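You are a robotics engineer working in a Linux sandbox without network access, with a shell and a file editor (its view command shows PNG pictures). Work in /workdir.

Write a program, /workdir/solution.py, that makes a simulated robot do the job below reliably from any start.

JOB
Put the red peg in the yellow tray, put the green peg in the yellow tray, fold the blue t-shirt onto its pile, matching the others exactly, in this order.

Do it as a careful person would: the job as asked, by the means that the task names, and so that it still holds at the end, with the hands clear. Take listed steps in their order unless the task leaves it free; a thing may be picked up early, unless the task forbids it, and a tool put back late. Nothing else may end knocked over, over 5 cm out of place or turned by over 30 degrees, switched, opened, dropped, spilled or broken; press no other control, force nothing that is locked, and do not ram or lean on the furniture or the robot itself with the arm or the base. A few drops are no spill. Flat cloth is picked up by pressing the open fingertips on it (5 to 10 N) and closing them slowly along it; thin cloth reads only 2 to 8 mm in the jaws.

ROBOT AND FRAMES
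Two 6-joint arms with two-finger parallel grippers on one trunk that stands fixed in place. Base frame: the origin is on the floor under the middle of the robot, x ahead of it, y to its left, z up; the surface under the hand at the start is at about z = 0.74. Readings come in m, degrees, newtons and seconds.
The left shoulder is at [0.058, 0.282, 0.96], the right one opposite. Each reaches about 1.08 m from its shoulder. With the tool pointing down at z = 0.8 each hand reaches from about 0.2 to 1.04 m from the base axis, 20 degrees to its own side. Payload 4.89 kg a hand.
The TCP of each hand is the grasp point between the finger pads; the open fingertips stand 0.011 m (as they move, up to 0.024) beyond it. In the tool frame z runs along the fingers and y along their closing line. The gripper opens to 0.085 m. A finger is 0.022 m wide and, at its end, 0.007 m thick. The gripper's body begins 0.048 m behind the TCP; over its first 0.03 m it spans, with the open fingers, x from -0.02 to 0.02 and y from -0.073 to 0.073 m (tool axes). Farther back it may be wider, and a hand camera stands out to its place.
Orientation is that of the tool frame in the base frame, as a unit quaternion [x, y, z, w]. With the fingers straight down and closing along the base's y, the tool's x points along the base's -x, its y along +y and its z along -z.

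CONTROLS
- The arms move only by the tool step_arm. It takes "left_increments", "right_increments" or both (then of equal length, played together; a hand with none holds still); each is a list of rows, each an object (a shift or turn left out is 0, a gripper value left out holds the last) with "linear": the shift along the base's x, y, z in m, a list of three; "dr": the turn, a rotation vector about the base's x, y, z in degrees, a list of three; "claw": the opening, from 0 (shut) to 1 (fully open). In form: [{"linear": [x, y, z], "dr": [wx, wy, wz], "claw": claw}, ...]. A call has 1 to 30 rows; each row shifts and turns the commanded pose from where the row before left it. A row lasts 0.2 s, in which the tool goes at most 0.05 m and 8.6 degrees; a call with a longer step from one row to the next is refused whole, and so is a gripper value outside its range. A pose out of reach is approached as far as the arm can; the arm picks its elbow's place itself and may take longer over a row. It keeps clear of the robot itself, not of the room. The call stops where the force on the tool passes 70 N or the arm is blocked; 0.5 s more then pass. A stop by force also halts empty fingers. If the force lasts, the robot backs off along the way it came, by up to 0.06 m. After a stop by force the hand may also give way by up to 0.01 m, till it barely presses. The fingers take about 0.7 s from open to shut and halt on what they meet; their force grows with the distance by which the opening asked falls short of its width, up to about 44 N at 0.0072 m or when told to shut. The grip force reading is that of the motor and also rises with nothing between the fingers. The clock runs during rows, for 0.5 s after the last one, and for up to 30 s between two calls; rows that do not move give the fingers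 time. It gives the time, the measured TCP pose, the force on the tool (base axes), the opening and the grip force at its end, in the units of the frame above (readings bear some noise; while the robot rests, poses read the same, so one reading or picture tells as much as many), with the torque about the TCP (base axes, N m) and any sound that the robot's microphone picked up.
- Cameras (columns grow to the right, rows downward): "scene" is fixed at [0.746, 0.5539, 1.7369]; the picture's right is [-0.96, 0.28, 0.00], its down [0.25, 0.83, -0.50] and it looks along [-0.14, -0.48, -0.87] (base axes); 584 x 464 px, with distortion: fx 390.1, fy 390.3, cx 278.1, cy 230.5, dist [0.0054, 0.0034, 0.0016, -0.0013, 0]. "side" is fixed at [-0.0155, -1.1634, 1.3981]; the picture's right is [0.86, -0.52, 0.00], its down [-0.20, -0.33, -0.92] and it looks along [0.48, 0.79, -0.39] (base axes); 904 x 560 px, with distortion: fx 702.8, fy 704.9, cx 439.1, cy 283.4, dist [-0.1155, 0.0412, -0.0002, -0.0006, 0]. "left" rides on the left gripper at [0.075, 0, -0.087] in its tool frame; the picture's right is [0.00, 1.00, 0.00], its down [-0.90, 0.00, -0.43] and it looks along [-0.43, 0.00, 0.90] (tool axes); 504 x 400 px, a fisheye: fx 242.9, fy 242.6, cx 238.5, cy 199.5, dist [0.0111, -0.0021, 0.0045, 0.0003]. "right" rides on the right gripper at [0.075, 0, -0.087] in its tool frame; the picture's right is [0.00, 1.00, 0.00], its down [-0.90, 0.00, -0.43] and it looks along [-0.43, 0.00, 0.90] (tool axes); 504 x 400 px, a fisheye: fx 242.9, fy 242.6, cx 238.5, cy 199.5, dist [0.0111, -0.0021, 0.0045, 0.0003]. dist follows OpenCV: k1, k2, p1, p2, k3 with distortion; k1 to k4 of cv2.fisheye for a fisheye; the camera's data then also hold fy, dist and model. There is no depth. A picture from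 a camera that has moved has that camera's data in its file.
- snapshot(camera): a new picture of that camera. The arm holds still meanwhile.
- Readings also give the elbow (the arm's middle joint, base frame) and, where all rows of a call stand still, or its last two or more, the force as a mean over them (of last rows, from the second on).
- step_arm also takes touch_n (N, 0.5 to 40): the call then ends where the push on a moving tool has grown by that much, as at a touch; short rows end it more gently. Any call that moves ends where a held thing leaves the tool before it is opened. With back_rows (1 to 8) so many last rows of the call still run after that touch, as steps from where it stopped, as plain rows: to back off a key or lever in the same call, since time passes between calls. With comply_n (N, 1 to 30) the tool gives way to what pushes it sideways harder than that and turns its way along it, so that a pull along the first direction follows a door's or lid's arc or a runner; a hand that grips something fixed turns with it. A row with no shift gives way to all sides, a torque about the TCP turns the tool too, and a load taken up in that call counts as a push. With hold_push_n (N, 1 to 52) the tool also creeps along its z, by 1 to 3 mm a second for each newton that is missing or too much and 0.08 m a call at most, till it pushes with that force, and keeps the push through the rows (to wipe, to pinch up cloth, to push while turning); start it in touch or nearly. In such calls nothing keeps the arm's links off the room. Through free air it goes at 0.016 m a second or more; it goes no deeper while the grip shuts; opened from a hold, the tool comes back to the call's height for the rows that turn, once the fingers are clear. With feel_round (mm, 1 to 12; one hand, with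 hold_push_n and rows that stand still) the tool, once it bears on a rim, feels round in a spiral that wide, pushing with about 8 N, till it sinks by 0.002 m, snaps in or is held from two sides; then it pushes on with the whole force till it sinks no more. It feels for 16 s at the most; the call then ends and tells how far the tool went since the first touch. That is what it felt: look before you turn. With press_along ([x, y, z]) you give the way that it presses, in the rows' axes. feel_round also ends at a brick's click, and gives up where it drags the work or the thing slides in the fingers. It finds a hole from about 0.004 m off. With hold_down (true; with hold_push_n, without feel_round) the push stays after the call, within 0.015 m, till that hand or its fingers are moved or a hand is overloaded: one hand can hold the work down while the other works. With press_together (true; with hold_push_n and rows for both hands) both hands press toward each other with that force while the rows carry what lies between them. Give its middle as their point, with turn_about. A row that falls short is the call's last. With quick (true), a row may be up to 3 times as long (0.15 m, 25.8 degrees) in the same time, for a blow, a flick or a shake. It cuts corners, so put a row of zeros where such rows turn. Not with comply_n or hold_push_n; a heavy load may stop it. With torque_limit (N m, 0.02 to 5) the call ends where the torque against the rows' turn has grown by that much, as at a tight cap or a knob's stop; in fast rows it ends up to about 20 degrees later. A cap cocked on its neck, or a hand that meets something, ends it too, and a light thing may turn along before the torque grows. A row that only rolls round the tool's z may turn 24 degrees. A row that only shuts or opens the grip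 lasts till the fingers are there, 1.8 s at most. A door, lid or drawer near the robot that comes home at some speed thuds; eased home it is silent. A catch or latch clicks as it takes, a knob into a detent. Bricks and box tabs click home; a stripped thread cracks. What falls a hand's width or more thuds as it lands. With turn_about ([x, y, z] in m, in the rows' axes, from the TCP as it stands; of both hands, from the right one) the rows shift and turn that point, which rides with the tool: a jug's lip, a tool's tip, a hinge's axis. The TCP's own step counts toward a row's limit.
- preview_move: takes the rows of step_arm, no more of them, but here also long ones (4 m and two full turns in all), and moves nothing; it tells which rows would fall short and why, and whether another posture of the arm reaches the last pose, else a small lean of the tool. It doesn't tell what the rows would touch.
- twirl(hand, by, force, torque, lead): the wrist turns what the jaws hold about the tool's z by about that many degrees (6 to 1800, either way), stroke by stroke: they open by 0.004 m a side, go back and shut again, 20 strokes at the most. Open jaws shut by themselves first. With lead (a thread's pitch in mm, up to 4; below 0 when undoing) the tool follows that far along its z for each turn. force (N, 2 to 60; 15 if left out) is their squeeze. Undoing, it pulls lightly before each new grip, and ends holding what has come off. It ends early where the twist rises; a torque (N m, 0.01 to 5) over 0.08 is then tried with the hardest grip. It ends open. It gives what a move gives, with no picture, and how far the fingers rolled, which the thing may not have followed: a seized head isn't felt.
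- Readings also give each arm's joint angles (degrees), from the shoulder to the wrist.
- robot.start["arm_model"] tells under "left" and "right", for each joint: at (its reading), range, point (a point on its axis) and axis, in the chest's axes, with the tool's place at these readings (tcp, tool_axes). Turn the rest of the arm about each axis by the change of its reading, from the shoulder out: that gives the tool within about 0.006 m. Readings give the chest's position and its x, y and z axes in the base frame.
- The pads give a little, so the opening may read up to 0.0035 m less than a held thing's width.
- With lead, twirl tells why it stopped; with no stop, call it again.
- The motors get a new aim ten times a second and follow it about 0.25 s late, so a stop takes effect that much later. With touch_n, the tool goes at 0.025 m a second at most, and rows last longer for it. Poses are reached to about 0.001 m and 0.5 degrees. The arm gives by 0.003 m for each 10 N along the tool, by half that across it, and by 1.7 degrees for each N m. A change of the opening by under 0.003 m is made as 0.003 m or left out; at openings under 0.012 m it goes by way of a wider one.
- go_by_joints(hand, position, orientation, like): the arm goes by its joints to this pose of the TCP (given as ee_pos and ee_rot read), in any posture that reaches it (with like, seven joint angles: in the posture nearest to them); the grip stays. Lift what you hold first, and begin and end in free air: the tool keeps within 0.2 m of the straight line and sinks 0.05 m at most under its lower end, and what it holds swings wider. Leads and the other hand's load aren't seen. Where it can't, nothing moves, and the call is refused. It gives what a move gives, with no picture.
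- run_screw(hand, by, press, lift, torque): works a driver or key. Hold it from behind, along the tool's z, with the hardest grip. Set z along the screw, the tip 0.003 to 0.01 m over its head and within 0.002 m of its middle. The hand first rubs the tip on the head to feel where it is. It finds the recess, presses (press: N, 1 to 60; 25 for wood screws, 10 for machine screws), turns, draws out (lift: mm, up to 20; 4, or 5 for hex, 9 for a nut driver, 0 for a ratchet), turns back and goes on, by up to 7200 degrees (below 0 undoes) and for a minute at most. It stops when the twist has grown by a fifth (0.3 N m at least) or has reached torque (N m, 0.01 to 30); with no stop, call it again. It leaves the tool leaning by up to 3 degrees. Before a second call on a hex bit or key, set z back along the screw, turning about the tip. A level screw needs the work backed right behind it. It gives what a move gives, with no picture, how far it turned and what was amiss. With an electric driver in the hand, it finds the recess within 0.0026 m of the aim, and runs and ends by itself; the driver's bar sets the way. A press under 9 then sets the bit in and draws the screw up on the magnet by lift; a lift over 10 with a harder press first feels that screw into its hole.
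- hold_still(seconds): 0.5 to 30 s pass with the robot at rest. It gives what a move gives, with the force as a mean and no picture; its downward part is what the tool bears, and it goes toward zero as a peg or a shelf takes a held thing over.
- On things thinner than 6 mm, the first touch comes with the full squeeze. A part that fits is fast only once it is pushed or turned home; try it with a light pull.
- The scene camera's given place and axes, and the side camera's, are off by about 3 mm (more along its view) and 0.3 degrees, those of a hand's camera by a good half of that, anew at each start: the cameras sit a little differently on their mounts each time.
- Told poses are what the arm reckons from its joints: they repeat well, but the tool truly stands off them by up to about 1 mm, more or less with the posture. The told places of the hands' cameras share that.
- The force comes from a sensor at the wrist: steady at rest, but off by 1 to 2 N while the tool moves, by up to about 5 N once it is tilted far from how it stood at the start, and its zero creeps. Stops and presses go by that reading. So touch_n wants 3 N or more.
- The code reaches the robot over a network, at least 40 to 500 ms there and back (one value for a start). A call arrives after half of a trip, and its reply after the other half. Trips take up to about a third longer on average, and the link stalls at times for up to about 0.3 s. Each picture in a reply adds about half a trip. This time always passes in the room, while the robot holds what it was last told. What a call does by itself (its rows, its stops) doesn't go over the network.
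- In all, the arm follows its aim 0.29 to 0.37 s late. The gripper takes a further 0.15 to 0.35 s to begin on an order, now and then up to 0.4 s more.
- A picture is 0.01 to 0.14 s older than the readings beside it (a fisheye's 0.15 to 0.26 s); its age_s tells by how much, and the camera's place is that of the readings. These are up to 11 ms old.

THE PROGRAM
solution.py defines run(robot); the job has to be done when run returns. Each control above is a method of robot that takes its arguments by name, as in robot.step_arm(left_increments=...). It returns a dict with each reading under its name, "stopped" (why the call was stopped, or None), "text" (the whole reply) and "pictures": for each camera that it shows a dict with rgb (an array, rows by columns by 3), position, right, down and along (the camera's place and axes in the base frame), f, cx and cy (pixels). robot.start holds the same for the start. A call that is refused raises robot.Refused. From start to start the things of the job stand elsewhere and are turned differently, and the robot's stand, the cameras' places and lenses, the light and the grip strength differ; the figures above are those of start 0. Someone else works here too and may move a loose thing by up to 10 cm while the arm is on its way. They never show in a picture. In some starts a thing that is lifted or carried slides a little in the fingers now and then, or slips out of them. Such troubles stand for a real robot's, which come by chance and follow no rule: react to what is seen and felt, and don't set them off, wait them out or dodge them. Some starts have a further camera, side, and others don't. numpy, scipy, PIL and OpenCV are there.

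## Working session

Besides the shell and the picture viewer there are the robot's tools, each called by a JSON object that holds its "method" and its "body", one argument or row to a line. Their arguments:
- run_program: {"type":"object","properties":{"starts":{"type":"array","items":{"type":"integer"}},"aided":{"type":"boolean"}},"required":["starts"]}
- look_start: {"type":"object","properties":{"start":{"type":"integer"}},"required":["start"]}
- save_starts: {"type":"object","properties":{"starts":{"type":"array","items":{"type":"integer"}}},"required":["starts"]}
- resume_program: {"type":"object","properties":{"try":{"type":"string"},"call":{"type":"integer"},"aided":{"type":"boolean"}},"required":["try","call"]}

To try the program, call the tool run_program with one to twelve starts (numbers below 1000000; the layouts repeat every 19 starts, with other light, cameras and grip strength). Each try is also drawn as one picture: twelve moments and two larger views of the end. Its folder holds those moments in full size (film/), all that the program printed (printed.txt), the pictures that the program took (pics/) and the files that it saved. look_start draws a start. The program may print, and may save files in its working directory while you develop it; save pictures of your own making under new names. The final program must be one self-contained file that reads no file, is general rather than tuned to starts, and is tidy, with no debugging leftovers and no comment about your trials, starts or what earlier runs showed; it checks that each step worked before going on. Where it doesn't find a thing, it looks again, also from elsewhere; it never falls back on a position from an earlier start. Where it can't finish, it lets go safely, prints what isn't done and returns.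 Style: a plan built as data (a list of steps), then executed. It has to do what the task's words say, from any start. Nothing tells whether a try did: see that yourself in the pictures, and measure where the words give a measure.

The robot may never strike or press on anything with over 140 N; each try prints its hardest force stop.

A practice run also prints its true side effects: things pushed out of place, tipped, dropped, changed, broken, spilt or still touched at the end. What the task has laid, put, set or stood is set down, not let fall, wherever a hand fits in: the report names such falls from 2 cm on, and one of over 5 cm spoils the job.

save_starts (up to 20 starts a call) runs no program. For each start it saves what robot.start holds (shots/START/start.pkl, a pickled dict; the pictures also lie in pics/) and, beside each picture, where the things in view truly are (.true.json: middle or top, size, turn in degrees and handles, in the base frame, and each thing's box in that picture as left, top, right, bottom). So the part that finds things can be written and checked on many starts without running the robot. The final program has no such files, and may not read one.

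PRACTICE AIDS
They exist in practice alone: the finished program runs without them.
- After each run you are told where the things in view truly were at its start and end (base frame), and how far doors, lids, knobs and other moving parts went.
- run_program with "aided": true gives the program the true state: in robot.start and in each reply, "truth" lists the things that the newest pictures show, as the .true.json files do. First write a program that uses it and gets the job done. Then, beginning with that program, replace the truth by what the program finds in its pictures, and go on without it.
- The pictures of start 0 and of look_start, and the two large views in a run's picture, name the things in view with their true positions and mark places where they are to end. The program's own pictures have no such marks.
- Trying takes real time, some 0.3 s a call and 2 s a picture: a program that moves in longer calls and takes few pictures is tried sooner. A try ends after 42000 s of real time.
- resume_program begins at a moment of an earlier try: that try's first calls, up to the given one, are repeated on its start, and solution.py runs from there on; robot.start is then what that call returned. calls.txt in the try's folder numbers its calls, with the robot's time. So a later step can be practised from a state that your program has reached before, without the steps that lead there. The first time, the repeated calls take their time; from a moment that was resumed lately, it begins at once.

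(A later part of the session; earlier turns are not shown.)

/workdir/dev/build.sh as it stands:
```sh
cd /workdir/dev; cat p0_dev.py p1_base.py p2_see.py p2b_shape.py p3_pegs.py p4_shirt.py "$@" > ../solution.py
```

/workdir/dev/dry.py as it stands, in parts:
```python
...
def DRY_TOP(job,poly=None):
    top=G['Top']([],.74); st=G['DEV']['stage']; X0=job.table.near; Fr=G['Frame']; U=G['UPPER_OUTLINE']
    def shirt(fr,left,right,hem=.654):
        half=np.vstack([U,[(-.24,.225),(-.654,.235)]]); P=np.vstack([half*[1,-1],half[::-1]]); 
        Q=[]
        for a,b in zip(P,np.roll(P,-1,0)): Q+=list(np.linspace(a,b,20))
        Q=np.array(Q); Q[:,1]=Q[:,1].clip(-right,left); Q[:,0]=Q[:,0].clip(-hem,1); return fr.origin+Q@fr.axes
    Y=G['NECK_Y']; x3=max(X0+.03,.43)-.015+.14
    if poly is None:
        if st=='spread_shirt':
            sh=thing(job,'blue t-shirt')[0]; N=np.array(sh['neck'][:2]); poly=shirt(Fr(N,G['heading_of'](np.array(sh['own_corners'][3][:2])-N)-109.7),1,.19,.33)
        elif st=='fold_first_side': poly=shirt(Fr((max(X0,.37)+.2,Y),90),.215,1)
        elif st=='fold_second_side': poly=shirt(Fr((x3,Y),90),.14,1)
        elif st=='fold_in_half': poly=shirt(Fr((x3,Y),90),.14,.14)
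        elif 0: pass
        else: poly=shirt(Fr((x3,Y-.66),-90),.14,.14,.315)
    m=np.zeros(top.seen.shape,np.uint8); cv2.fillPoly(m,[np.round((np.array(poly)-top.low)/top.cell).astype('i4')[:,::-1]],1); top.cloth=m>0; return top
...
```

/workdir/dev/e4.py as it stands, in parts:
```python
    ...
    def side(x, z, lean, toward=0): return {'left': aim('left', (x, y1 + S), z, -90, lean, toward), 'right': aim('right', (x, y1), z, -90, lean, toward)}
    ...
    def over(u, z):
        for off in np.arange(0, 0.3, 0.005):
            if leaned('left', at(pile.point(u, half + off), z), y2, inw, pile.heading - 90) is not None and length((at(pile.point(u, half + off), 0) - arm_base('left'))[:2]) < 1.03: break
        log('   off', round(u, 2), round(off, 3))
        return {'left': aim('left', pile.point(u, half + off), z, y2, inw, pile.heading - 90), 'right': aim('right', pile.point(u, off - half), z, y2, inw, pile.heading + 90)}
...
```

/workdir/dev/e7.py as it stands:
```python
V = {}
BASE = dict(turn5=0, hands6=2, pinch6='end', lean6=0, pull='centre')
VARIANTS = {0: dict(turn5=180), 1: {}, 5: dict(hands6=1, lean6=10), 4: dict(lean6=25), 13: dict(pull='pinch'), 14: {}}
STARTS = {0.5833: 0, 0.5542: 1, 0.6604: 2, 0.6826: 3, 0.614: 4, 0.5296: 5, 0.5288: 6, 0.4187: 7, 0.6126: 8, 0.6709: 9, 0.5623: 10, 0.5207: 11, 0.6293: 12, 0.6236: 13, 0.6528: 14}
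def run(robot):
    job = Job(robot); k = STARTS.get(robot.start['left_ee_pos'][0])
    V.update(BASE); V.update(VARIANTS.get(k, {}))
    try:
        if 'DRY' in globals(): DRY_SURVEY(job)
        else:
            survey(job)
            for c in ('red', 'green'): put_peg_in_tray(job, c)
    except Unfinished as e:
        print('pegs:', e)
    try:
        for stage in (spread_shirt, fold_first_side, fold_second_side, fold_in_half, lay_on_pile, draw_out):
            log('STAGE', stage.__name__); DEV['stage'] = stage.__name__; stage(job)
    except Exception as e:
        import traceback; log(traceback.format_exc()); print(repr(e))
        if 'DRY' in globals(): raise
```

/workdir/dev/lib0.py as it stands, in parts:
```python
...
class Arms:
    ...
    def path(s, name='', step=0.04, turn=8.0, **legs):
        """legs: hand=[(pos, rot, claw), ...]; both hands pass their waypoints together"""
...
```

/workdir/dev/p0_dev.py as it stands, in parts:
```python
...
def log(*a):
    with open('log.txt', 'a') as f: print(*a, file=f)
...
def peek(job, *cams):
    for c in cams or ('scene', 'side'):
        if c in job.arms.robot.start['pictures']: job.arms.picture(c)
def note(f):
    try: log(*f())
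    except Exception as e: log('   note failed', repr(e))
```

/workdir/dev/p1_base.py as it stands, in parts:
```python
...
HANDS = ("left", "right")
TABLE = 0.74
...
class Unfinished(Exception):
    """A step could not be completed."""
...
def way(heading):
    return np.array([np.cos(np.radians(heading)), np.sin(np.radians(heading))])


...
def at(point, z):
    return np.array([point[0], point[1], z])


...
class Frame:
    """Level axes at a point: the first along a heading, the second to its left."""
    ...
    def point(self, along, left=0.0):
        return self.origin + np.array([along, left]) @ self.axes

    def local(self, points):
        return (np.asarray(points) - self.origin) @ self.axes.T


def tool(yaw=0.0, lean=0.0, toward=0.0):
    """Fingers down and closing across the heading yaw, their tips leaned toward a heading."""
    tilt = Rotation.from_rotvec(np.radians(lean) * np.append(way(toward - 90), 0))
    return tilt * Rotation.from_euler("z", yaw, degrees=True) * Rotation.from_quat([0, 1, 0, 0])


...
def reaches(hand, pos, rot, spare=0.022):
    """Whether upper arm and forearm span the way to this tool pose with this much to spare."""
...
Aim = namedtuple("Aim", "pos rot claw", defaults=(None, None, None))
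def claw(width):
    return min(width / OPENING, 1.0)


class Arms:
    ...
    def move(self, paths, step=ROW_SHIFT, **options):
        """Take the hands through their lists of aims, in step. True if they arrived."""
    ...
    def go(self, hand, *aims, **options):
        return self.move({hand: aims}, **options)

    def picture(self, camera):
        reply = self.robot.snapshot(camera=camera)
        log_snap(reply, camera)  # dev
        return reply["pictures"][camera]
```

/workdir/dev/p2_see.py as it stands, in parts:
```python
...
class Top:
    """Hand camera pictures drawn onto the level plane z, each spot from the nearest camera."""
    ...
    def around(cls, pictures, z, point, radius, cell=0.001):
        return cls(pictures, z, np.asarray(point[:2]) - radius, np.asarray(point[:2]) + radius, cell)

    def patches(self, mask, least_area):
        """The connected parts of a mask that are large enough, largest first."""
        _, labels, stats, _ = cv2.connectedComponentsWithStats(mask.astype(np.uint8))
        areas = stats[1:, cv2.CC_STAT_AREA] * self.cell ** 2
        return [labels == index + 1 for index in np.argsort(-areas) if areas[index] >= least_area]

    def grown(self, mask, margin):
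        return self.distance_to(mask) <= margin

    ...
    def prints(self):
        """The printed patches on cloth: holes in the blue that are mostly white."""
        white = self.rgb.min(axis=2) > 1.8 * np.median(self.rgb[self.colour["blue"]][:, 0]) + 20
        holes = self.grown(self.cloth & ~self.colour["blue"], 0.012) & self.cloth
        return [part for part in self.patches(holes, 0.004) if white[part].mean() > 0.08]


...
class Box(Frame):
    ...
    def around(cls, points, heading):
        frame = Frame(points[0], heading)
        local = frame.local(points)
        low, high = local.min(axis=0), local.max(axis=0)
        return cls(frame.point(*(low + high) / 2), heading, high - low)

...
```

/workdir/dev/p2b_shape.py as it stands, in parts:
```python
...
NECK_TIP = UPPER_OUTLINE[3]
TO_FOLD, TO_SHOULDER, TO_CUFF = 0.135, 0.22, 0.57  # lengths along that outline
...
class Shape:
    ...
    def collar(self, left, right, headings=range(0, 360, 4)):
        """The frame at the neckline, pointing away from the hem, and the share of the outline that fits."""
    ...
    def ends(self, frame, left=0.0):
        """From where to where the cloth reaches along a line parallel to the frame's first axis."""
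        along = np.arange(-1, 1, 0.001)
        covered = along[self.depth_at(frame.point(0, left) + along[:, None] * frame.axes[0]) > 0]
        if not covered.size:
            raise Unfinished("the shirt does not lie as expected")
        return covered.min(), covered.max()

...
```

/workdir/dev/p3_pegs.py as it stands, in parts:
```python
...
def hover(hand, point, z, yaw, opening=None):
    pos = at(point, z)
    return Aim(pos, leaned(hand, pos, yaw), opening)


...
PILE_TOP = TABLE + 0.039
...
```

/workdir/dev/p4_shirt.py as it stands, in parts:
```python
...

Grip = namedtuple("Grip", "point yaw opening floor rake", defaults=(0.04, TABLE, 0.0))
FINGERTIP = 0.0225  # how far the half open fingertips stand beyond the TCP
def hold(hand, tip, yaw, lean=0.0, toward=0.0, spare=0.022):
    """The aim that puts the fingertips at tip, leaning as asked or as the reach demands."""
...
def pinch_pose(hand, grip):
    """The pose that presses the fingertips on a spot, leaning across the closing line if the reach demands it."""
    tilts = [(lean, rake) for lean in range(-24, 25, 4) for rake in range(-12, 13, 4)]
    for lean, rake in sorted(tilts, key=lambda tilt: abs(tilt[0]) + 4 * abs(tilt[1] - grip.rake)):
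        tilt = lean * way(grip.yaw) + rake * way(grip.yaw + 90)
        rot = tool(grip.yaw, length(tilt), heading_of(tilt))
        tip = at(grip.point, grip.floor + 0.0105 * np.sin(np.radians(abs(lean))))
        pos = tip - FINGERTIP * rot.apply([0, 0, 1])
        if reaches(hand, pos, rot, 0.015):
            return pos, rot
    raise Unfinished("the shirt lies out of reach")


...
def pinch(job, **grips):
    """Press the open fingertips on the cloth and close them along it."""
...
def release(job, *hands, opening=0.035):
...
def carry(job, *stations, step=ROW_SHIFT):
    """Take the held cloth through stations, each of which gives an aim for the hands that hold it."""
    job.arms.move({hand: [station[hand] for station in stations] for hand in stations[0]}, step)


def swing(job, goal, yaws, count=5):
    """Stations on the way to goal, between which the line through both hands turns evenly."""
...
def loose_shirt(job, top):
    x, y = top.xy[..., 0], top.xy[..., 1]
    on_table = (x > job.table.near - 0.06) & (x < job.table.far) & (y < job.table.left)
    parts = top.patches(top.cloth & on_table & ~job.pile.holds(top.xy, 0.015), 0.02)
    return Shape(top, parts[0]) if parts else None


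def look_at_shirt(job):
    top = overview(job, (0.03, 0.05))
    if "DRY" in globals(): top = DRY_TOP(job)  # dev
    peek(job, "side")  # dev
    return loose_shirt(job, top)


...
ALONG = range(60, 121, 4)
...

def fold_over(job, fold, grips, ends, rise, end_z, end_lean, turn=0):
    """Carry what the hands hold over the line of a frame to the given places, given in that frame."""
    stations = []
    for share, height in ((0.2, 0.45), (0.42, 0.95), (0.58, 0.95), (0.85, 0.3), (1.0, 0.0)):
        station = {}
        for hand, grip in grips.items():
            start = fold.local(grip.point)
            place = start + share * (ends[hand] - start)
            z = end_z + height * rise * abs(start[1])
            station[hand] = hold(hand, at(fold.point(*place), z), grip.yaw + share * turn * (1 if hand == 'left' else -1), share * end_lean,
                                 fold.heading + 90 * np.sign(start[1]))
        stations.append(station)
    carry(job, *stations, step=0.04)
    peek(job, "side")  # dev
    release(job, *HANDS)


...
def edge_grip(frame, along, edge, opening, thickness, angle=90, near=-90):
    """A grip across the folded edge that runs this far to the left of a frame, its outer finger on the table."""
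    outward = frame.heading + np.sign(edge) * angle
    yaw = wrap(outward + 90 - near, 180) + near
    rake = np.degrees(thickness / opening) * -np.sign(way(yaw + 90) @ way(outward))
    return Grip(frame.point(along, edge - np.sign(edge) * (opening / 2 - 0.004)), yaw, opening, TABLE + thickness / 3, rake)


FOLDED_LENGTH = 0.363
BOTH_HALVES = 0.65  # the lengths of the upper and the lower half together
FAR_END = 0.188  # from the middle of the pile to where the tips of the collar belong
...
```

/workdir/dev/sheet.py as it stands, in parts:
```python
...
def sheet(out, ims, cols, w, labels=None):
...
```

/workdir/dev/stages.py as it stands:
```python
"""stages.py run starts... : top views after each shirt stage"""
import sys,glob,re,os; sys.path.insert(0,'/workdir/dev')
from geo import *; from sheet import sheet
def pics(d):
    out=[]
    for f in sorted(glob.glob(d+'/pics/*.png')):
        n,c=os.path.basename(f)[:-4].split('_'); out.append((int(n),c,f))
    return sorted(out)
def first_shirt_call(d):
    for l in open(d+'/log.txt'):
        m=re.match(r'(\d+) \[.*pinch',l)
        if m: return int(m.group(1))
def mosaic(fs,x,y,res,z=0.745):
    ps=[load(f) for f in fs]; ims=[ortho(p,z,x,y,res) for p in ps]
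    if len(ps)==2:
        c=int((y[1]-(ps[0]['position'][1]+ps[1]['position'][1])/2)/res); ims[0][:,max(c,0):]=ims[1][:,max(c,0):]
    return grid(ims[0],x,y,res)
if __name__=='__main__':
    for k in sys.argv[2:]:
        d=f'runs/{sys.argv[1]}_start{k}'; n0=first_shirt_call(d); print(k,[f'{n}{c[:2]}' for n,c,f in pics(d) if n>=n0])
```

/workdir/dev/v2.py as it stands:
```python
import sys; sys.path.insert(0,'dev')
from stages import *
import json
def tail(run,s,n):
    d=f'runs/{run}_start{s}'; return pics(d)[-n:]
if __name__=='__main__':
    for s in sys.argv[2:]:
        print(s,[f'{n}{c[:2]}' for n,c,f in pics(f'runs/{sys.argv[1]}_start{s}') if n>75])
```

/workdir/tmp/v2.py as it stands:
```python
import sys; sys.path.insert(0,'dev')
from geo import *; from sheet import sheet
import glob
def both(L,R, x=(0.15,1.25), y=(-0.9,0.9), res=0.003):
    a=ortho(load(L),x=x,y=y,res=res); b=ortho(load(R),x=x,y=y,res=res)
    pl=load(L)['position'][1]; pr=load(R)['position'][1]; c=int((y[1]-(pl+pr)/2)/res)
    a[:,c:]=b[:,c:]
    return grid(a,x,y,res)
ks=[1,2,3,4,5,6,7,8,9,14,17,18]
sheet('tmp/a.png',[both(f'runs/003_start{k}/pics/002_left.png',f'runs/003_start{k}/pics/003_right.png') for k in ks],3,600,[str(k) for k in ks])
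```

View /tmp/a.png

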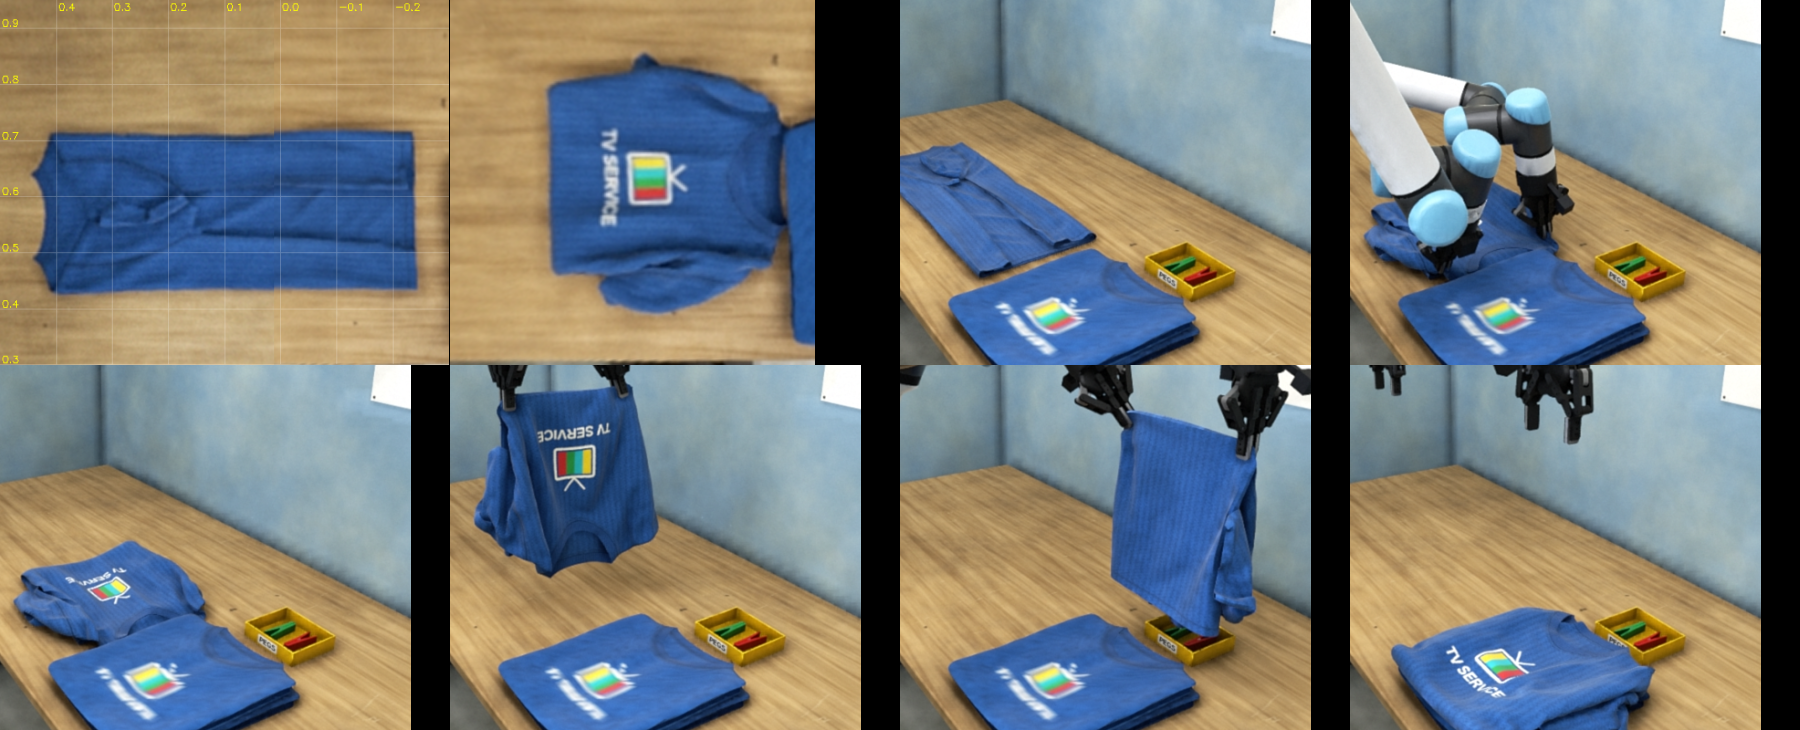

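```bash
cd /workdir; python3 dev/v2.py 012 14 | cut -c1-600; python3 dev/v2.py 011 14 | cut -c1-600; sed -n '/STAGE spread/,/STAGE fold_in_half/p' runs/012_start14/log.txt | grep -v "     T " | cut -c1-230; grep survey runs/012_start*/log.txt | grep -v "\[over" | cut -c1-200
```

```text
14 ['76le', '77ri', '80le', '81ri', '83ri', '91ri', '96le', '97ri', '99le', '100ri', '102ri', '110ri', '117le', '118ri', '120le', '121ri', '124le', '125ri', '126si', '134ri', '135si', '140si', '145le', '146ri', '147si', '152si', '157le', '158ri', '159si', '164si', '167le', '168ri', '169si', '174si', '178le', '179ri', '180si', '185sc', '186si', '189sc', '190si', '192sc', '193si', '196ri', '197sc', '198si', '203ri', '204sc', '205si']
14 ['77le', '78ri', '80le', '81ri', '84ri', '92ri', '99le', '100ri', '103le', '104ri', '106le', '107ri', '108si', '116ri', '117si', '123si', '128le', '129ri', '130si', '135si', '140le', '141ri', '142si', '147si', '150le', '151ri', '152si', '156le', '157ri', '159si', '163le', '164ri', '165si', '172le', '173ri', '174si']
STAGE spread_shirt
101 [overview<look_at_shirt<spread_shirt] t=143.7 rows=4 wall=4 stop=None | l [0.601, 0.298, 1.328] Fz -0.1 w 0.0848 ff 0.0 | r [0.6, -0.28, 1.33] Fz 0.5 w 0.0848 ff 0.0
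102 snap left
103 snap right
104 snap side
   heap [ 0.82  -0.197] 0.2 0.54
   pinch {'left': ([0.751, 0.018], 0, 0), 'right': ([0.785, -0.34], 0, 0)}
105 [pinch<spread_shirt] t=147.9 rows=13 wall=10 stop=None | l [0.753, 0.016, 0.801] Fz 0.4 w 0.0405 ff 0.0 | r [0.785, -0.341, 0.802] Fz 0.3 w 0.0395 ff 0.0
106 [pinch<spread_shirt] t=154.4 rows=4 wall=194 stop=None | l [0.754, 0.015, 0.766] Fz 8.9 w 0.0032 ff 20.7 | r [0.785, -0.34, 0.767] Fz 9.0 w 0.006 ff 6.1
107 [carry<spread_shirt] t=161.1 rows=29 wall=206 stop=None | l [0.962, 0.165, 0.99] Fz -0.7 w 0.0032 ff 21.0 | r [0.997, -0.142, 1.019] Fz 0.3 w 0.004 ff 2.6
108 [release<spread_shirt] t=163.9 rows=3 wall=66 stop=None | l [0.961, 0.165, 0.99] Fz -1.1 w 0.0032 ff 20.5 | r [0.961, -0.151, 1.085] Fz 0.6 w 0.04 ff 0.1
109 [spread_shirt] t=165.9 rows=7 wall=44 stop=None | l [0.961, 0.165, 0.99] Fz -1.0 w 0.0032 ff 20.7 | r [0.644, -0.027, 1.08] Fz 0.3 w 0.0853 ff 0.0
110 snap right
111 snap side
   pinch {'right': ([0.52, 0.14], 6, 0)}
112 [pinch<spread_shirt] t=169.3 rows=8 wall=67 stop=None | l [0.961, 0.165, 0.99] Fz -1.0 w 0.0032 ff 20.1 | r [0.52, 0.139, 0.803] Fz 0.6 w 0.04 ff 0.0
113 [pinch<spread_shirt] t=171.6 rows=4 wall=62 stop=None | l [0.961, 0.165, 0.99] Fz -1.2 w 0.0032 ff 20.6 | r [0.52, 0.139, 0.767] Fz 9.8 w 0.0035 ff 21.2
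114 [carry<hang_and_lay<spread_shirt] t=177.6 rows=21 wall=138 stop=None | l [1.002, 0.334, 1.322] Fz -3.0 w 0.0032 ff 20.6 | r [0.999, -0.21, 1.321] Fz 0.2 w 0.0032 ff 20.7
115 snap side
116 [carry<hang_and_lay<spread_shirt] t=182.7 rows=22 wall=118 stop=None | l [0.45, 0.332, 0.771] Fz 1.1 w 0.0032 ff 20.9 | r [0.45, -0.205, 0.771] Fz 2.8 w 0.0032 ff 20.7
117 [release<hang_and_lay<spread_shirt] t=184.6 rows=3 wall=57 stop=None | l [0.451, 0.332, 0.84] Fz 0.0 w 0.0352 ff 0.0 | r [0.449, -0.205, 0.841] Fz 0.3 w 0.0352 ff 0.0
STAGE fold_first_side
118 [overview<look_at_shirt<fold_first_side] t=187.6 rows=11 wall=9 stop=None | l [0.6, 0.297, 1.33] Fz 0.0 w 0.0853 ff 0.1 | r [0.598, -0.28, 1.33] Fz 0.6 w 0.0853 ff 0.1
119 snap left
120 snap right
121 snap side
   flat [0.652 0.396] 91.2 0.88 side 82.9 [-0.676 -0.177] 0.289
   pinch {'left': ([0.804, 0.361], 86, 0), 'right': ([0.763, -0.244], 86, 0)}
122 [pinch<fold_first_side] t=191.1 rows=12 wall=8 stop=None | l [0.805, 0.359, 0.803] Fz 0.6 w 0.0395 ff 0.0 | r [0.763, -0.244, 0.803] Fz 0.4 w 0.04 ff 0.1
123 [pinch<fold_first_side] t=197.6 rows=4 wall=202 stop=None | l [0.805, 0.359, 0.766] Fz 8.1 w 0.006 ff 5.0 | r [0.763, -0.244, 0.767] Fz 8.7 w 0.0045 ff 5.8
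124 [carry<hang_and_lay<fold_first_side] t=201.3 rows=15 wall=102 stop=None | l [1.004, 0.37, 1.278] Fz -2.9 w 0.0032 ff 20.4 | r [1.001, -0.23, 1.278] Fz 0.5 w 0.0027 ff 3.2
125 snap side
126 [carry<hang_and_lay<fold_first_side] t=206.2 rows=20 wall=133 stop=None | l [0.476, 0.37, 0.775] Fz 0.7 w 0.0032 ff 20.5 | r [0.475, -0.226, 0.775] Fz 1.2 w 0.0032 ff 2.9
127 [release<hang_and_lay<fold_first_side] t=208.1 rows=3 wall=36 stop=None | l [0.47, 0.37, 0.844] Fz -0.7 w 0.0352 ff 0.0 | r [0.469, -0.226, 0.844] Fz 0.2 w 0.0352 ff 0.1
STAGE fold_second_side
128 [overview<look_at_shirt<fold_second_side] t=211.8 rows=11 wall=10 stop=None | l [0.599, 0.299, 1.33] Fz 0.0 w 0.0853 ff 0.1 | r [0.599, -0.28, 1.33] Fz 0.2 w 0.0848 ff 0.1
129 snap left
130 snap right
131 snap side
   one side [0.603 0.413] 91.2 0.93 fold 88.7 [ 0.005 -0.113] sleeve [-0.243 -0.161] corner [-0.549 -0.145] 0.264
   pinch {'left': ([0.925, 0.158], 89, 0), 'right': ([0.902, -0.147], 89, 0)}
132 [pinch<fold_second_side] t=215.7 rows=14 wall=10 stop=None | l [0.925, 0.156, 0.802] Fz -0.1 w 0.04 ff 0.0 | r [0.9, -0.146, 0.803] Fz 0.7 w 0.04 ff 0.1
133 [pinch<fold_second_side] t=222.3 rows=4 wall=230 stop=None | l [0.925, 0.155, 0.766] Fz 6.7 w 0.0 ff 15.5 | r [0.9, -0.147, 0.767] Fz 9.0 w 0.0047 ff 4.3
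134 [carry<fold_over<fold_second_side] t=225.6 rows=13 wall=133 stop=None | l [0.626, 0.163, 0.781] Fz -0.2 w 0.0 ff 15.7 | r [0.631, -0.141, 0.782] Fz 0.7 w 0.004 ff 2.7
135 snap side
136 [release<fold_over<fold_second_side] t=227.6 rows=3 wall=65 stop=None | l [0.616, 0.162, 0.85] Fz -1.2 w 0.0348 ff 0.1 | r [0.622, -0.14, 0.85] Fz 0.3 w 0.0348 ff 0.1
STAGE fold_in_half
runs/012_start0/log.txt:survey [ 0.295  1.052  0.74  -0.85 ] Box([0.7812, -0.4425], -90.0, [0.13, 0.1175]) Box([0.5095, -0.4473], 1.1, [0.3538, 0.2804])
runs/012_start1/log.txt:survey [ 0.247  1.002  0.795 -0.8  ] Box([0.73, -0.39], -90.0, [0.135, 0.115]) Box([0.4676, -0.4106], 3.2, [0.3529, 0.2792])
runs/012_start13/log.txt:survey [ 0.35   1.1    0.595 -0.998] Box([0.8275, -0.5925], -90.0, [0.135, 0.12]) Box([0.5655, -0.5904], 1.0, [0.3519, 0.2776])
runs/012_start14/log.txt:survey [ 0.45   1.205  0.597 -1.   ] Box([0.9262, -0.5938], -90.0, [0.1325, 0.1225]) Box([0.6578, -0.5814], 1.3, [0.3517, 0.2786])
runs/012_start4/log.txt:survey [ 0.4    1.147  0.687 -0.895] Box([0.8775, -0.49], -90.0, [0.13, 0.12]) Box([0.6042, -0.5266], -1.1, [0.3494, 0.2778])
runs/012_start5/log.txt:survey [ 0.297  1.047  0.69  -0.898] Box([0.7787, -0.4913], -90.0, [0.1325, 0.1175]) Box([0.5115, -0.5043], 4.6, [0.3536, 0.2778])
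```

```bash
cd /workdir; cat > dev/v1.py <<'E'
import sys; sys.path.insert(0,'dev')
from stages import *
def P(r,s,n): return glob.glob(f'runs/{r}_start{s}/pics/{n:03d}_*.png')[0]
ims=[]
def M(r,s,a): return mosaic([P(r,s,a),P(r,s,a+1)],(0.25,1.15),(-0.35,0.55),0.002)
def S(r,s,a): return cv2.imread(P(r,s,a))[30:530,250:750]
ims+=[S('012',14,135),S('012',14,140),M('012',14,145),S('012',14,152),M('012',14,157)]
ims+=[S('011',14,117),S('011',14,123),M('011',14,128),S('011',14,135),M('011',14,140)]
ims+=[S('012',4,94),S('012',4,100),M('012',4,105),S('012',4,112),M('012',4,117)]
ims+=[S('012',0,104),S('012',0,110),M('012',0,115),S('012',0,122),M('012',0,127)]
sheet('/tmp/a.png',ims,5,380)
E
rm -f /tmp/a.png; python3 dev/v1.py
```

```text
(no output)
```

View /tmp/a.png

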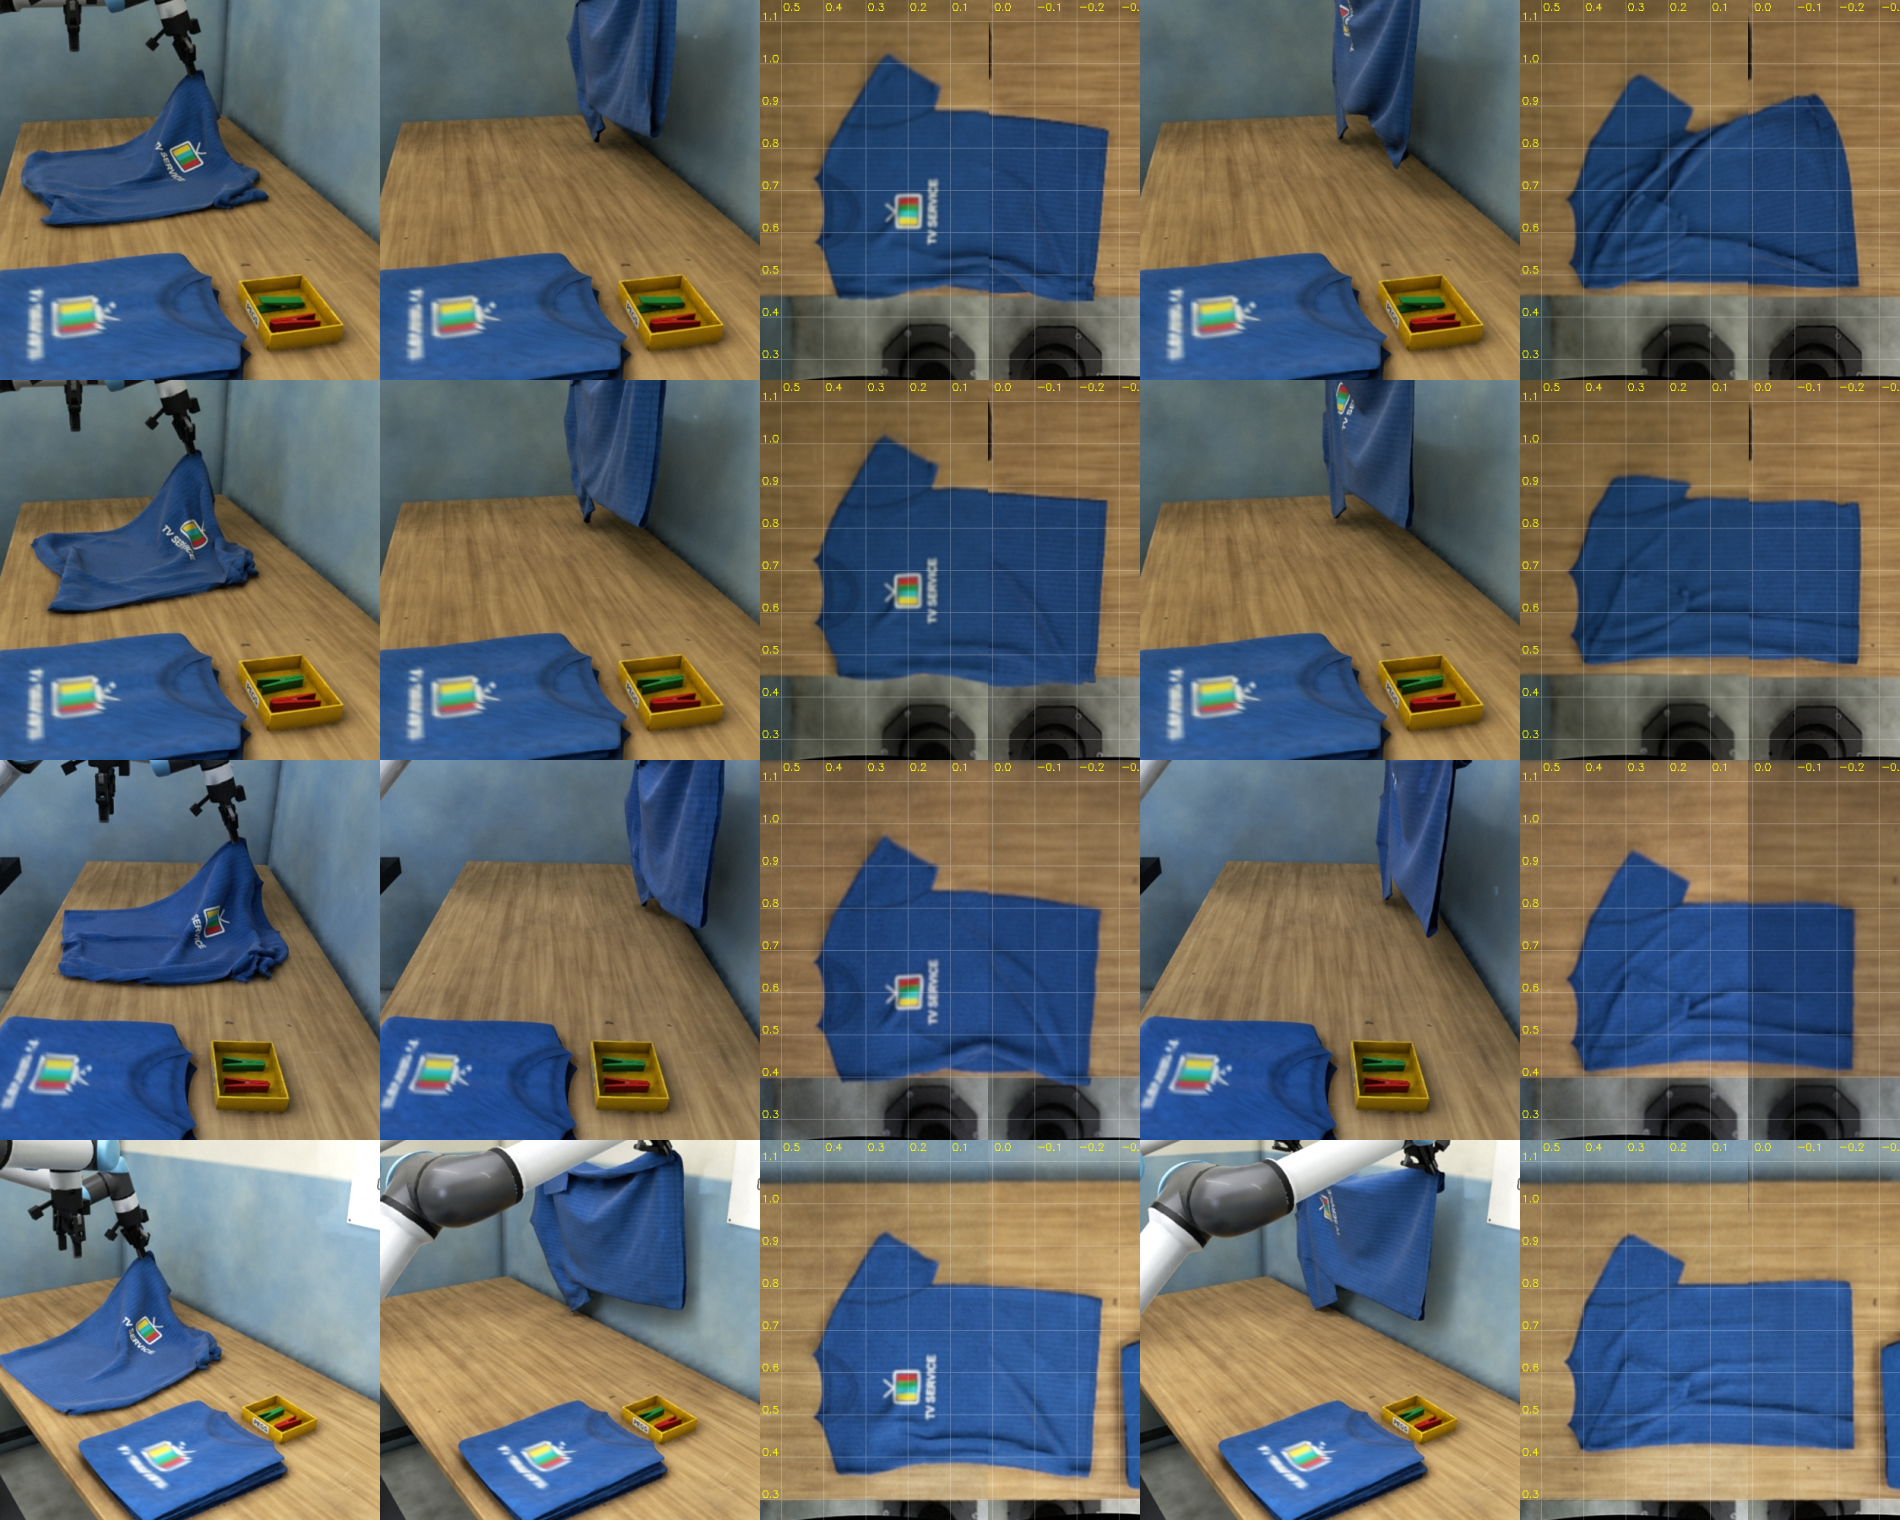

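```bash
cd /workdir; cp dev/p4_shirt.py dev/p4_shirt_012.txt; python3 - <<'E'
s=open('dev/p4_shirt.py').read()
head=s[:s.index('FOLDED_LENGTH = 0.363')]
head=head.replace('''Grip = namedtuple("Grip", "point yaw opening floor rake", defaults=(0.04, TABLE, 0.0))''','''Grip = namedtuple("Grip", "point yaw opening floor rake lean", defaults=(0.04, TABLE, 0.0, 0.0))''')
head=head.replace("key=lambda tilt: abs(tilt[0]) + 4","key=lambda tilt: abs(tilt[0] - grip.lean) + 4")
head=head.replace('''    job.arms.move({hand: [station[hand] for station in stations] for hand in stations[0]}, step)
''','''    if not job.arms.move({hand: [station[hand] for station in stations] for hand in stations[0]}, step):
        raise Unfinished("the arms did not get where they had to")
''')
head=head.replace("def fold_over(job, fold, grips, ends, rise, end_z, end_lean, turn=0):","def fold_over(job, fold, grips, ends, rise, end_z, end_lean):")
head=head.replace('''grip.yaw + share * turn * (1 if hand == 'left' else -1), share * end_lean,
                                 fold.heading + 90 * np.sign(start[1]))''','''grip.yaw, share * end_lean,
                                 fold.heading + 90 * np.sign(start[1]))''')
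tail='''NEAR_END, FAR_END = -0.178, 0.186  # from the middle of the pile to where the fold and the tips of the collar belong
PRINT = np.array([-0.216, 0.005])  # from the neckline
UPPER_HALF = FAR_END - NEAR_END


def fold_in_half(job):
    """Take both shoulders and lay them on the hem."""
    shirt = look_at_shirt(job)
    neck, fit = shirt.collar(TO_FOLD, TO_FOLD, ALONG)
    sides = {"left": shirt.side(neck, -0.6, -0.08, -1), "right": shirt.side(neck, -0.6, -0.08, 1)}
    strip = Frame(np.mean([side.origin for side in sides.values()], axis=0), np.mean([side.heading for side in sides.values()]))
    note(lambda: ("   strip", neck.origin.round(3), round(neck.heading, 1), round(fit, 2), [round(float(s.heading), 1) for s in sides.values()], strip.local(neck.origin).round(3), "widths", [np.round(shirt.ends(Frame(strip.point(u), strip.heading + 90)), 3).tolist() for u in (-0.035, -0.15, -0.3, -0.45, -0.6)]))  # dev
    fold = Frame(strip.point(NECK_TIP[0] - UPPER_HALF), strip.heading - 90)
    edges = shirt.ends(Frame(strip.point(-0.04), strip.heading + 90))
    grips, ends, job.hem = {}, {}, {}
    for hand, edge in zip(HANDS, edges):
        hem, shoulder = shirt.ends(strip, np.sign(edge) * 0.12)
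        log("     ", hand, round(hem, 3), round(shoulder, 3))  # dev
        inside = 0.013
        if V["pinch5"] == "end":
            inside = 0.022
            grips[hand] = edge_grip(Frame(strip.origin, strip.heading - 90), inside * np.sign(edge) - edge, shoulder + 0.0005 + 0, 0.045, 0.003, 90, 0)
            grips[hand] = edge_grip(Frame(strip.point(-0.1), strip.heading - 90), inside * np.sign(edge) - edge, shoulder + 0.1, 0.045, 0.003, 90, 0)
        else:
            grips[hand] = edge_grip(strip, shoulder - V["in5"], edge, 0.04, 0.003)._replace(lean=V["tilt5"])
        job.hem[hand] = sides[hand].point(hem)
        ends[hand] = fold.local(sides[hand].point(hem + V["land"], -np.sign(edge) * inside))
    job.strip = Frame(np.mean(list(job.hem.values()), axis=0), strip.heading)
    pinch(job, **grips)
    fold_over(job, fold, grips, ends, 0.93, TABLE + V["end5"], V["lean5"])


def print_on(top, mask):
    marks = [top.xy[printed].mean(axis=0) for printed in top.prints() if mask[printed].mean() > 0.9]
    return marks[0] if marks else None


def farthest_along(pile, left):
    """How far along the pile the left hand can lay something down."""
    for along in np.arange(FAR_END, -0.1, -0.004):
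        if reaches("left", *hold("left", at(pile.point(along, left), PILE_TOP + 0.03), 0, spare=0.007)[:2], 0.006):
            return along
    raise Unfinished("the pile is out of reach")


def lay_on_pile(job):
    """Pinch all layers at both shoulders, lift the folded shirt and draw it onto the pile from the front."""
    pile = job.pile
    look_at_shirt(job)
    shirt = loose_shirt(job, DRY_TOP(job) if "DRY" in globals() else Top(job.pictures, TABLE + 0.015))
    sides = [shirt.side(job.strip, 0.04, 0.24, sign) for sign in (-1, 1)]
    middle = Frame(np.mean([side.origin for side in sides], axis=0), np.mean([side.heading for side in sides]) - 180)
    bundle = Frame(middle.point(np.mean([shirt.ends(middle, left)[0] for left in (-0.09, 0, 0.09)])), middle.heading)
    note(lambda: ("   bundle", bundle.origin.round(3), round(bundle.heading, 1), "hem", [bundle.local(h).round(3) for h in job.hem.values()], "lengths", [np.round(shirt.ends(bundle, s), 3).tolist() for s in (0.12, 0.071, 0, -0.071, -0.12)], "widths", [np.round(shirt.ends(Frame(bundle.point(u), bundle.heading + 90)), 3).tolist() for u in (0.03, 0.15, 0.25)], "print", bundle.local(print_on(Top(job.pictures, TABLE + 0.025), shirt.top.grown(shirt.mask, 0.02))).round(3)))  # dev
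    grips, held = {}, {}
    for hand, sign in zip(HANDS, (1, -1)):
        along = min(bundle.local(job.hem[hand])[0], shirt.ends(bundle, sign * 0.12)[1]) - 0.026
        if hand == "left":
            along = min(along, farthest_along(pile, 0.125) - NEAR_END)
        edge = shirt.ends(Frame(bundle.point(along), bundle.heading + 90))[sign > 0]
        grips[hand] = edge_grip(bundle, along, edge, 0.05, 0.007)
        held[hand] = np.array([along, edge - sign * 0.018])
    log("   held", held)  # dev
    pinch(job, **grips)
    peek(job, "side")  # dev
    yaws = {hand: (grip.yaw, grip.yaw + pile.heading - bundle.heading) for hand, grip in grips.items()}
    drop = held["right"][0]

    def station(frame, floor, along, height, slope, lean=0.0):
        aims = {}
        for hand, (back, left) in held.items():
            ahead, above = (back - drop) * way(slope)
            aims[hand] = hold(hand, at(frame.point(along + ahead, left), floor + height + above), yaws[hand][frame is pile],
                              lean, frame.heading, 0.007)
        return aims

    carry(job, station(bundle, TABLE, drop - 0.07, 0.17, 50), station(bundle, TABLE, 0.1, drop + 0.1, 90))
    carry(job, *swing(job, station(pile, PILE_TOP, NEAR_END - 0.015, drop + 0.045, 90), yaws))
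    peek(job)  # dev
    end = NEAR_END + drop
    carry(job, station(pile, PILE_TOP, NEAR_END, drop - 0.015, 90), station(pile, PILE_TOP, end - 0.11, 0.13, 50, V["lean6"] / 2),
          station(pile, PILE_TOP, end - 0.03, 0.055, 20, V["lean6"]), station(pile, PILE_TOP, end, 0.02, 0, V["lean6"]), step=0.035)
    peek(job)  # dev
    release(job, *HANDS, opening=0.045)
    job.apex = end + 0.026


def look_at_pile(job):
    pile = job.pile
    job.arms.move({"left": [Aim(at((0.55, 0.15), 1.15), tool(), 1.0)],
                   "right": [hover("right", pile.point(0.05), 1.12, pile.heading, 1.0)]})
    top = Top.around([job.arms.picture("right")], PILE_TOP + 0.02, pile.origin, 0.36, 0.0015)
    peek(job, "side")  # dev
    note(lambda: ("   on pile", *(f(pile.local(top.xy[top.patches(top.cloth, 0.02)[0]]), axis=0).round(3) for f in (np.min, np.max)), "neck", pile.local(print_on(top, top.cloth) - PRINT @ pile.axes).round(3)))  # dev


def stroke(job, left, height, lean, rise=0.022):
    """Pass the open fingers under the curled collar and push it over."""
    rot = tool(job.pile.heading, lean, job.pile.heading)
    tips = 0.011 * rot.apply([0, 0, 1]) - [0, 0, 0.011 * np.sin(np.radians(lean))]

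    def aim(along, above, opening=None):
        return Aim(at(job.pile.point(job.apex + along, left), PILE_TOP + height + above) - tips, rot, opening)

    log("   stroke", left, height, lean)  # dev
    job.arms.go("right", aim(-0.13, 0.07, 1.0))
    job.arms.go("right", aim(-0.115, 0.01), aim(-0.1, 0), aim(-0.035, 0), aim(0.005, rise), aim(0.065, rise), aim(0.065, 0.07), step=0.022)


def flatten_collar(job):
    arms, pile = job.arms, job.pile
    look_at_pile(job)
    for kind, *args in V["uncurl"]:
        if kind == "stroke":
            lefts, height, lean = args
            for left in lefts:
                stroke(job, left, height, lean)
        elif kind == "held":
            lefts, height, lean = args
            spot = at(pile.point(-0.1, 0.03), PILE_TOP + 0.012)
            arms.go("right", hover("right", pile.point(0.1, -0.05), 1.0, pile.heading))
            aim = hold("left", spot, pile.heading, 45, -80)
            arms.go("left", Aim(aim.pos + [0, 0.15, 0.12], aim.rot, claw(0.04)), Aim(aim.pos + [0, 0, 0.04]))
            arms.go("left", Aim(aim.pos - [0, 0, 0.006]), touch_n=4)
            for left in lefts:
                stroke(job, left, height, lean, 0.004)
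            arms.go("left", Aim(aim.pos + [0, 0.02, 0.06]), Aim(aim.pos + [0, 0.15, 0.12]))
        else:
            left, height = args
            pinch(job, right=Grip(pile.point(job.apex - 0.066, left), pile.heading + 90, 0.05, PILE_TOP + height))
            start = arms.pos["right"]
            arms.go("right", *(Aim(start + at(along * pile.axes[0], up)) for along, up in ((0.03, 0.035), (0.08, 0.035), (0.125, 0.0))), step=0.025)
            peek(job, "side")  # dev
            release(job, "right", opening=0.04)
        look_at_pile(job)


'''
tail=tail.replace('''            grips[hand] = edge_grip(Frame(strip.origin, strip.heading - 90), inside * np.sign(edge) - edge, shoulder + 0.0005 + 0, 0.045, 0.003, 90, 0)
''','')
open('dev/p4_shirt.py','w').write(head+tail)
e=open('dev/e7.py').read()
e=e[e.index('STARTS = '):].replace("lay_on_pile, draw_out)","lay_on_pile, flatten_collar)")
open('dev/e8.py','w').write('''V = {}
BASE = dict(pinch5='side', in5=0.028, tilt5=0, end5=0.026, lean5=25, land=0.026, lean6=15,
            uncurl=[('stroke', [0], 0.024, 40), ('stroke', [0], 0.015, 40), ('stroke', [0.085, -0.085], 0.015, 40)])
VARIANTS = {10: {},
            11: dict(uncurl=[('stroke', [0.085, -0.085], 0.02, 0), ('stroke', [0], 0.012, 0), ('held', [0], 0.008, 0)]),
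            8: dict(uncurl=[('pinch', 0.0, 0.017), ('held', [0], 0.008, 0)]),
            2: dict(pinch5='end', lean5=45, end5=0.03, land=0.005, lean6=45, uncurl=[('stroke', [0], 0.018, 55)]),
            9: dict(in5=0.032, tilt5=20, lean5=62, end5=0.032, land=0.018, lean6=45, uncurl=[('stroke', [0], 0.018, 20)]),
            14: dict(uncurl=[('stroke', [0.085, -0.085], 0.02, 50), ('stroke', [0], 0.012, 50)])}
'''+e)
d=open('dev/dry.py').read()
d=d.replace("poly=shirt(Fr((x3,Y-.66),-90),.14,.14,.315)","poly=[(x3-.14,Y-.66),(x3+.14,Y-.66),(x3+.14,Y-.365),(x3-.14,Y-.365)]")
open('dev/dry.py','w').write(d)
E
sh dev/build.sh e8.py; rm -f tmp/log.txt; python3 dev/dry.py 10 11 8 2 9 14; grep -n "pinch {\|held" tmp/log.txt | cut -c1-200 | tail -40
```

```text
start 10
  call 46 fold_in_half carry 799  clear 0.040 (5, 6)
  t 135.7
start 11
  call 46 fold_in_half carry 799  clear 0.040 (5, 6)
  call 57 lay_on_pile carry 905  clear 0.035 (5, 2)
  t 144.7
start 8
  call 46 fold_in_half carry 799  clear 0.040 (5, 6)
  t 134.3
start 2
  call 44 fold_in_half pinch 856  clear 0.011 (5, 6)
  call 45 fold_in_half pinch 856  clear 0.028 (3, 6)
  call 46 fold_in_half carry 799  clear 0.026 (5, 6)
  t 115.7
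start 9
  t 114.3
start 14
  call 44 fold_in_half pinch 856  clear 0.037 (3, 6)
  call 46 fold_in_half carry 799  clear 0.040 (5, 6)
  call 60 lay_on_pile carry 908  left use 1.01 [ 44.  61.   0. 105.  81.  49.] [ 56. 104.  23. 179.  90.  59.]
  call 63 lay_on_pile release 911  left use 1.01 [ 43.  81.   0. 179.  80.  53.] [ 44. 104.  43. 200.  81.  53.]
  t 128.3
45:   pinch {'left': ([0.89, 0.252], 90, 0), 'right': ([0.768, -0.223], 90, 0)}
59:   pinch {'left': ([0.68, 0.377], -90, 4), 'right': ([0.43, 0.377], -90, 4)}
71:   held {'left': array([0.26517878, 0.123     ]), 'right': array([ 0.26482122, -0.123     ])}
72:   pinch {'left': ([0.675, -0.22], -90, 9), 'right': ([0.435, -0.219], -90, 8)}
123:   pinch {'left': ([0.685, 0.126], -9, 0), 'right': ([0.661, -0.232], -9, 0)}
131:   pinch {'right': ([0.405, 0.115], 6, 0)}
144:   pinch {'left': ([0.722, 0.373], 90, 0), 'right': ([0.722, -0.224], 90, 0)}
157:   pinch {'left': ([0.89, 0.252], 90, 0), 'right': ([0.768, -0.223], 90, 0)}
171:   pinch {'left': ([0.68, 0.377], -90, 4), 'right': ([0.43, 0.377], -90, 4)}
183:   held {'left': array([0.26517878, 0.123     ]), 'right': array([ 0.26482122, -0.123     ])}
184:   pinch {'left': ([0.675, -0.22], -90, 9), 'right': ([0.435, -0.219], -90, 8)}
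239:   pinch {'left': ([0.665, 0.08], -2, 0), 'right': ([0.687, -0.279], -2, 0)}
247:   pinch {'right': ([0.455, 0.115], 6, 0)}
260:   pinch {'left': ([0.722, 0.373], 90, 0), 'right': ([0.722, -0.224], 90, 0)}
273:   pinch {'left': ([0.89, 0.252], 90, 0), 'right': ([0.768, -0.223], 90, 0)}
287:   pinch {'left': ([0.68, 0.377], -90, 4), 'right': ([0.43, 0.377], -90, 4)}
299:   held {'left': array([0.26517878, 0.123     ]), 'right': array([ 0.26482122, -0.123     ])}
300:   pinch {'left': ([0.675, -0.22], -90, 9), 'right': ([0.435, -0.219], -90, 8)}
317:   pinch {'right': ([0.612, -0.541], 92, 0)}
348:   pinch {'left': ([0.714, 0.074], -8, 0), 'right': ([0.698, -0.285], -8, 0)}
356:   pinch {'right': ([0.455, 0.115], 6, 0)}
369:   pinch {'left': ([0.722, 0.373], 90, 0), 'right': ([0.722, -0.224], 90, 0)}
382:   pinch {'left': ([0.89, 0.252], 90, 0), 'right': ([0.768, -0.223], 90, 0)}
396:   pinch {'left': ([0.674, 0.387], 0, 4), 'right': ([0.436, 0.387], 0, 4)}
408:   held {'left': array([0.26517878, 0.123     ]), 'right': array([ 0.26482122, -0.123     ])}
409:   pinch {'left': ([0.675, -0.22], -90, 9), 'right': ([0.435, -0.219], -90, 8)}
443:   pinch {'left': ([0.634, 0.14], 4, 0), 'right': ([0.691, -0.215], 4, 0)}
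451:   pinch {'right': ([0.455, 0.115], 6, 0)}
464:   pinch {'left': ([0.722, 0.373], 90, 0), 'right': ([0.722, -0.224], 90, 0)}
477:   pinch {'left': ([0.89, 0.252], 90, 0), 'right': ([0.768, -0.223], 90, 0)}
491:   pinch {'left': ([0.68, 0.373], -90, 20), 'right': ([0.43, 0.373], -90, 9)}
503:   held {'left': array([0.26517878, 0.123     ]), 'right': array([ 0.26482122, -0.123     ])}
504:   pinch {'left': ([0.675, -0.22], -90, 9), 'right': ([0.435, -0.219], -90, 8)}
538:   pinch {'left': ([0.758, 0.02], 1, 0), 'right': ([0.798, -0.337], 1, 0)}
546:   pinch {'right': ([0.555, 0.115], 6, 0)}
559:   pinch {'left': ([0.802, 0.373], 90, 0), 'right': ([0.802, -0.224], 90, 0)}
572:   pinch {'left': ([0.94, 0.252], 90, 0), 'right': ([0.818, -0.223], 90, 0)}
586:   pinch {'left': ([0.73, 0.377], -90, 4), 'right': ([0.48, 0.377], -90, 4)}
598:   held {'left': array([0.236, 0.123]), 'right': array([ 0.26482122, -0.123     ])}
599:   pinch {'left': ([0.725, -0.191], -90, 11), 'right': ([0.485, -0.219], -90, 8)}
```

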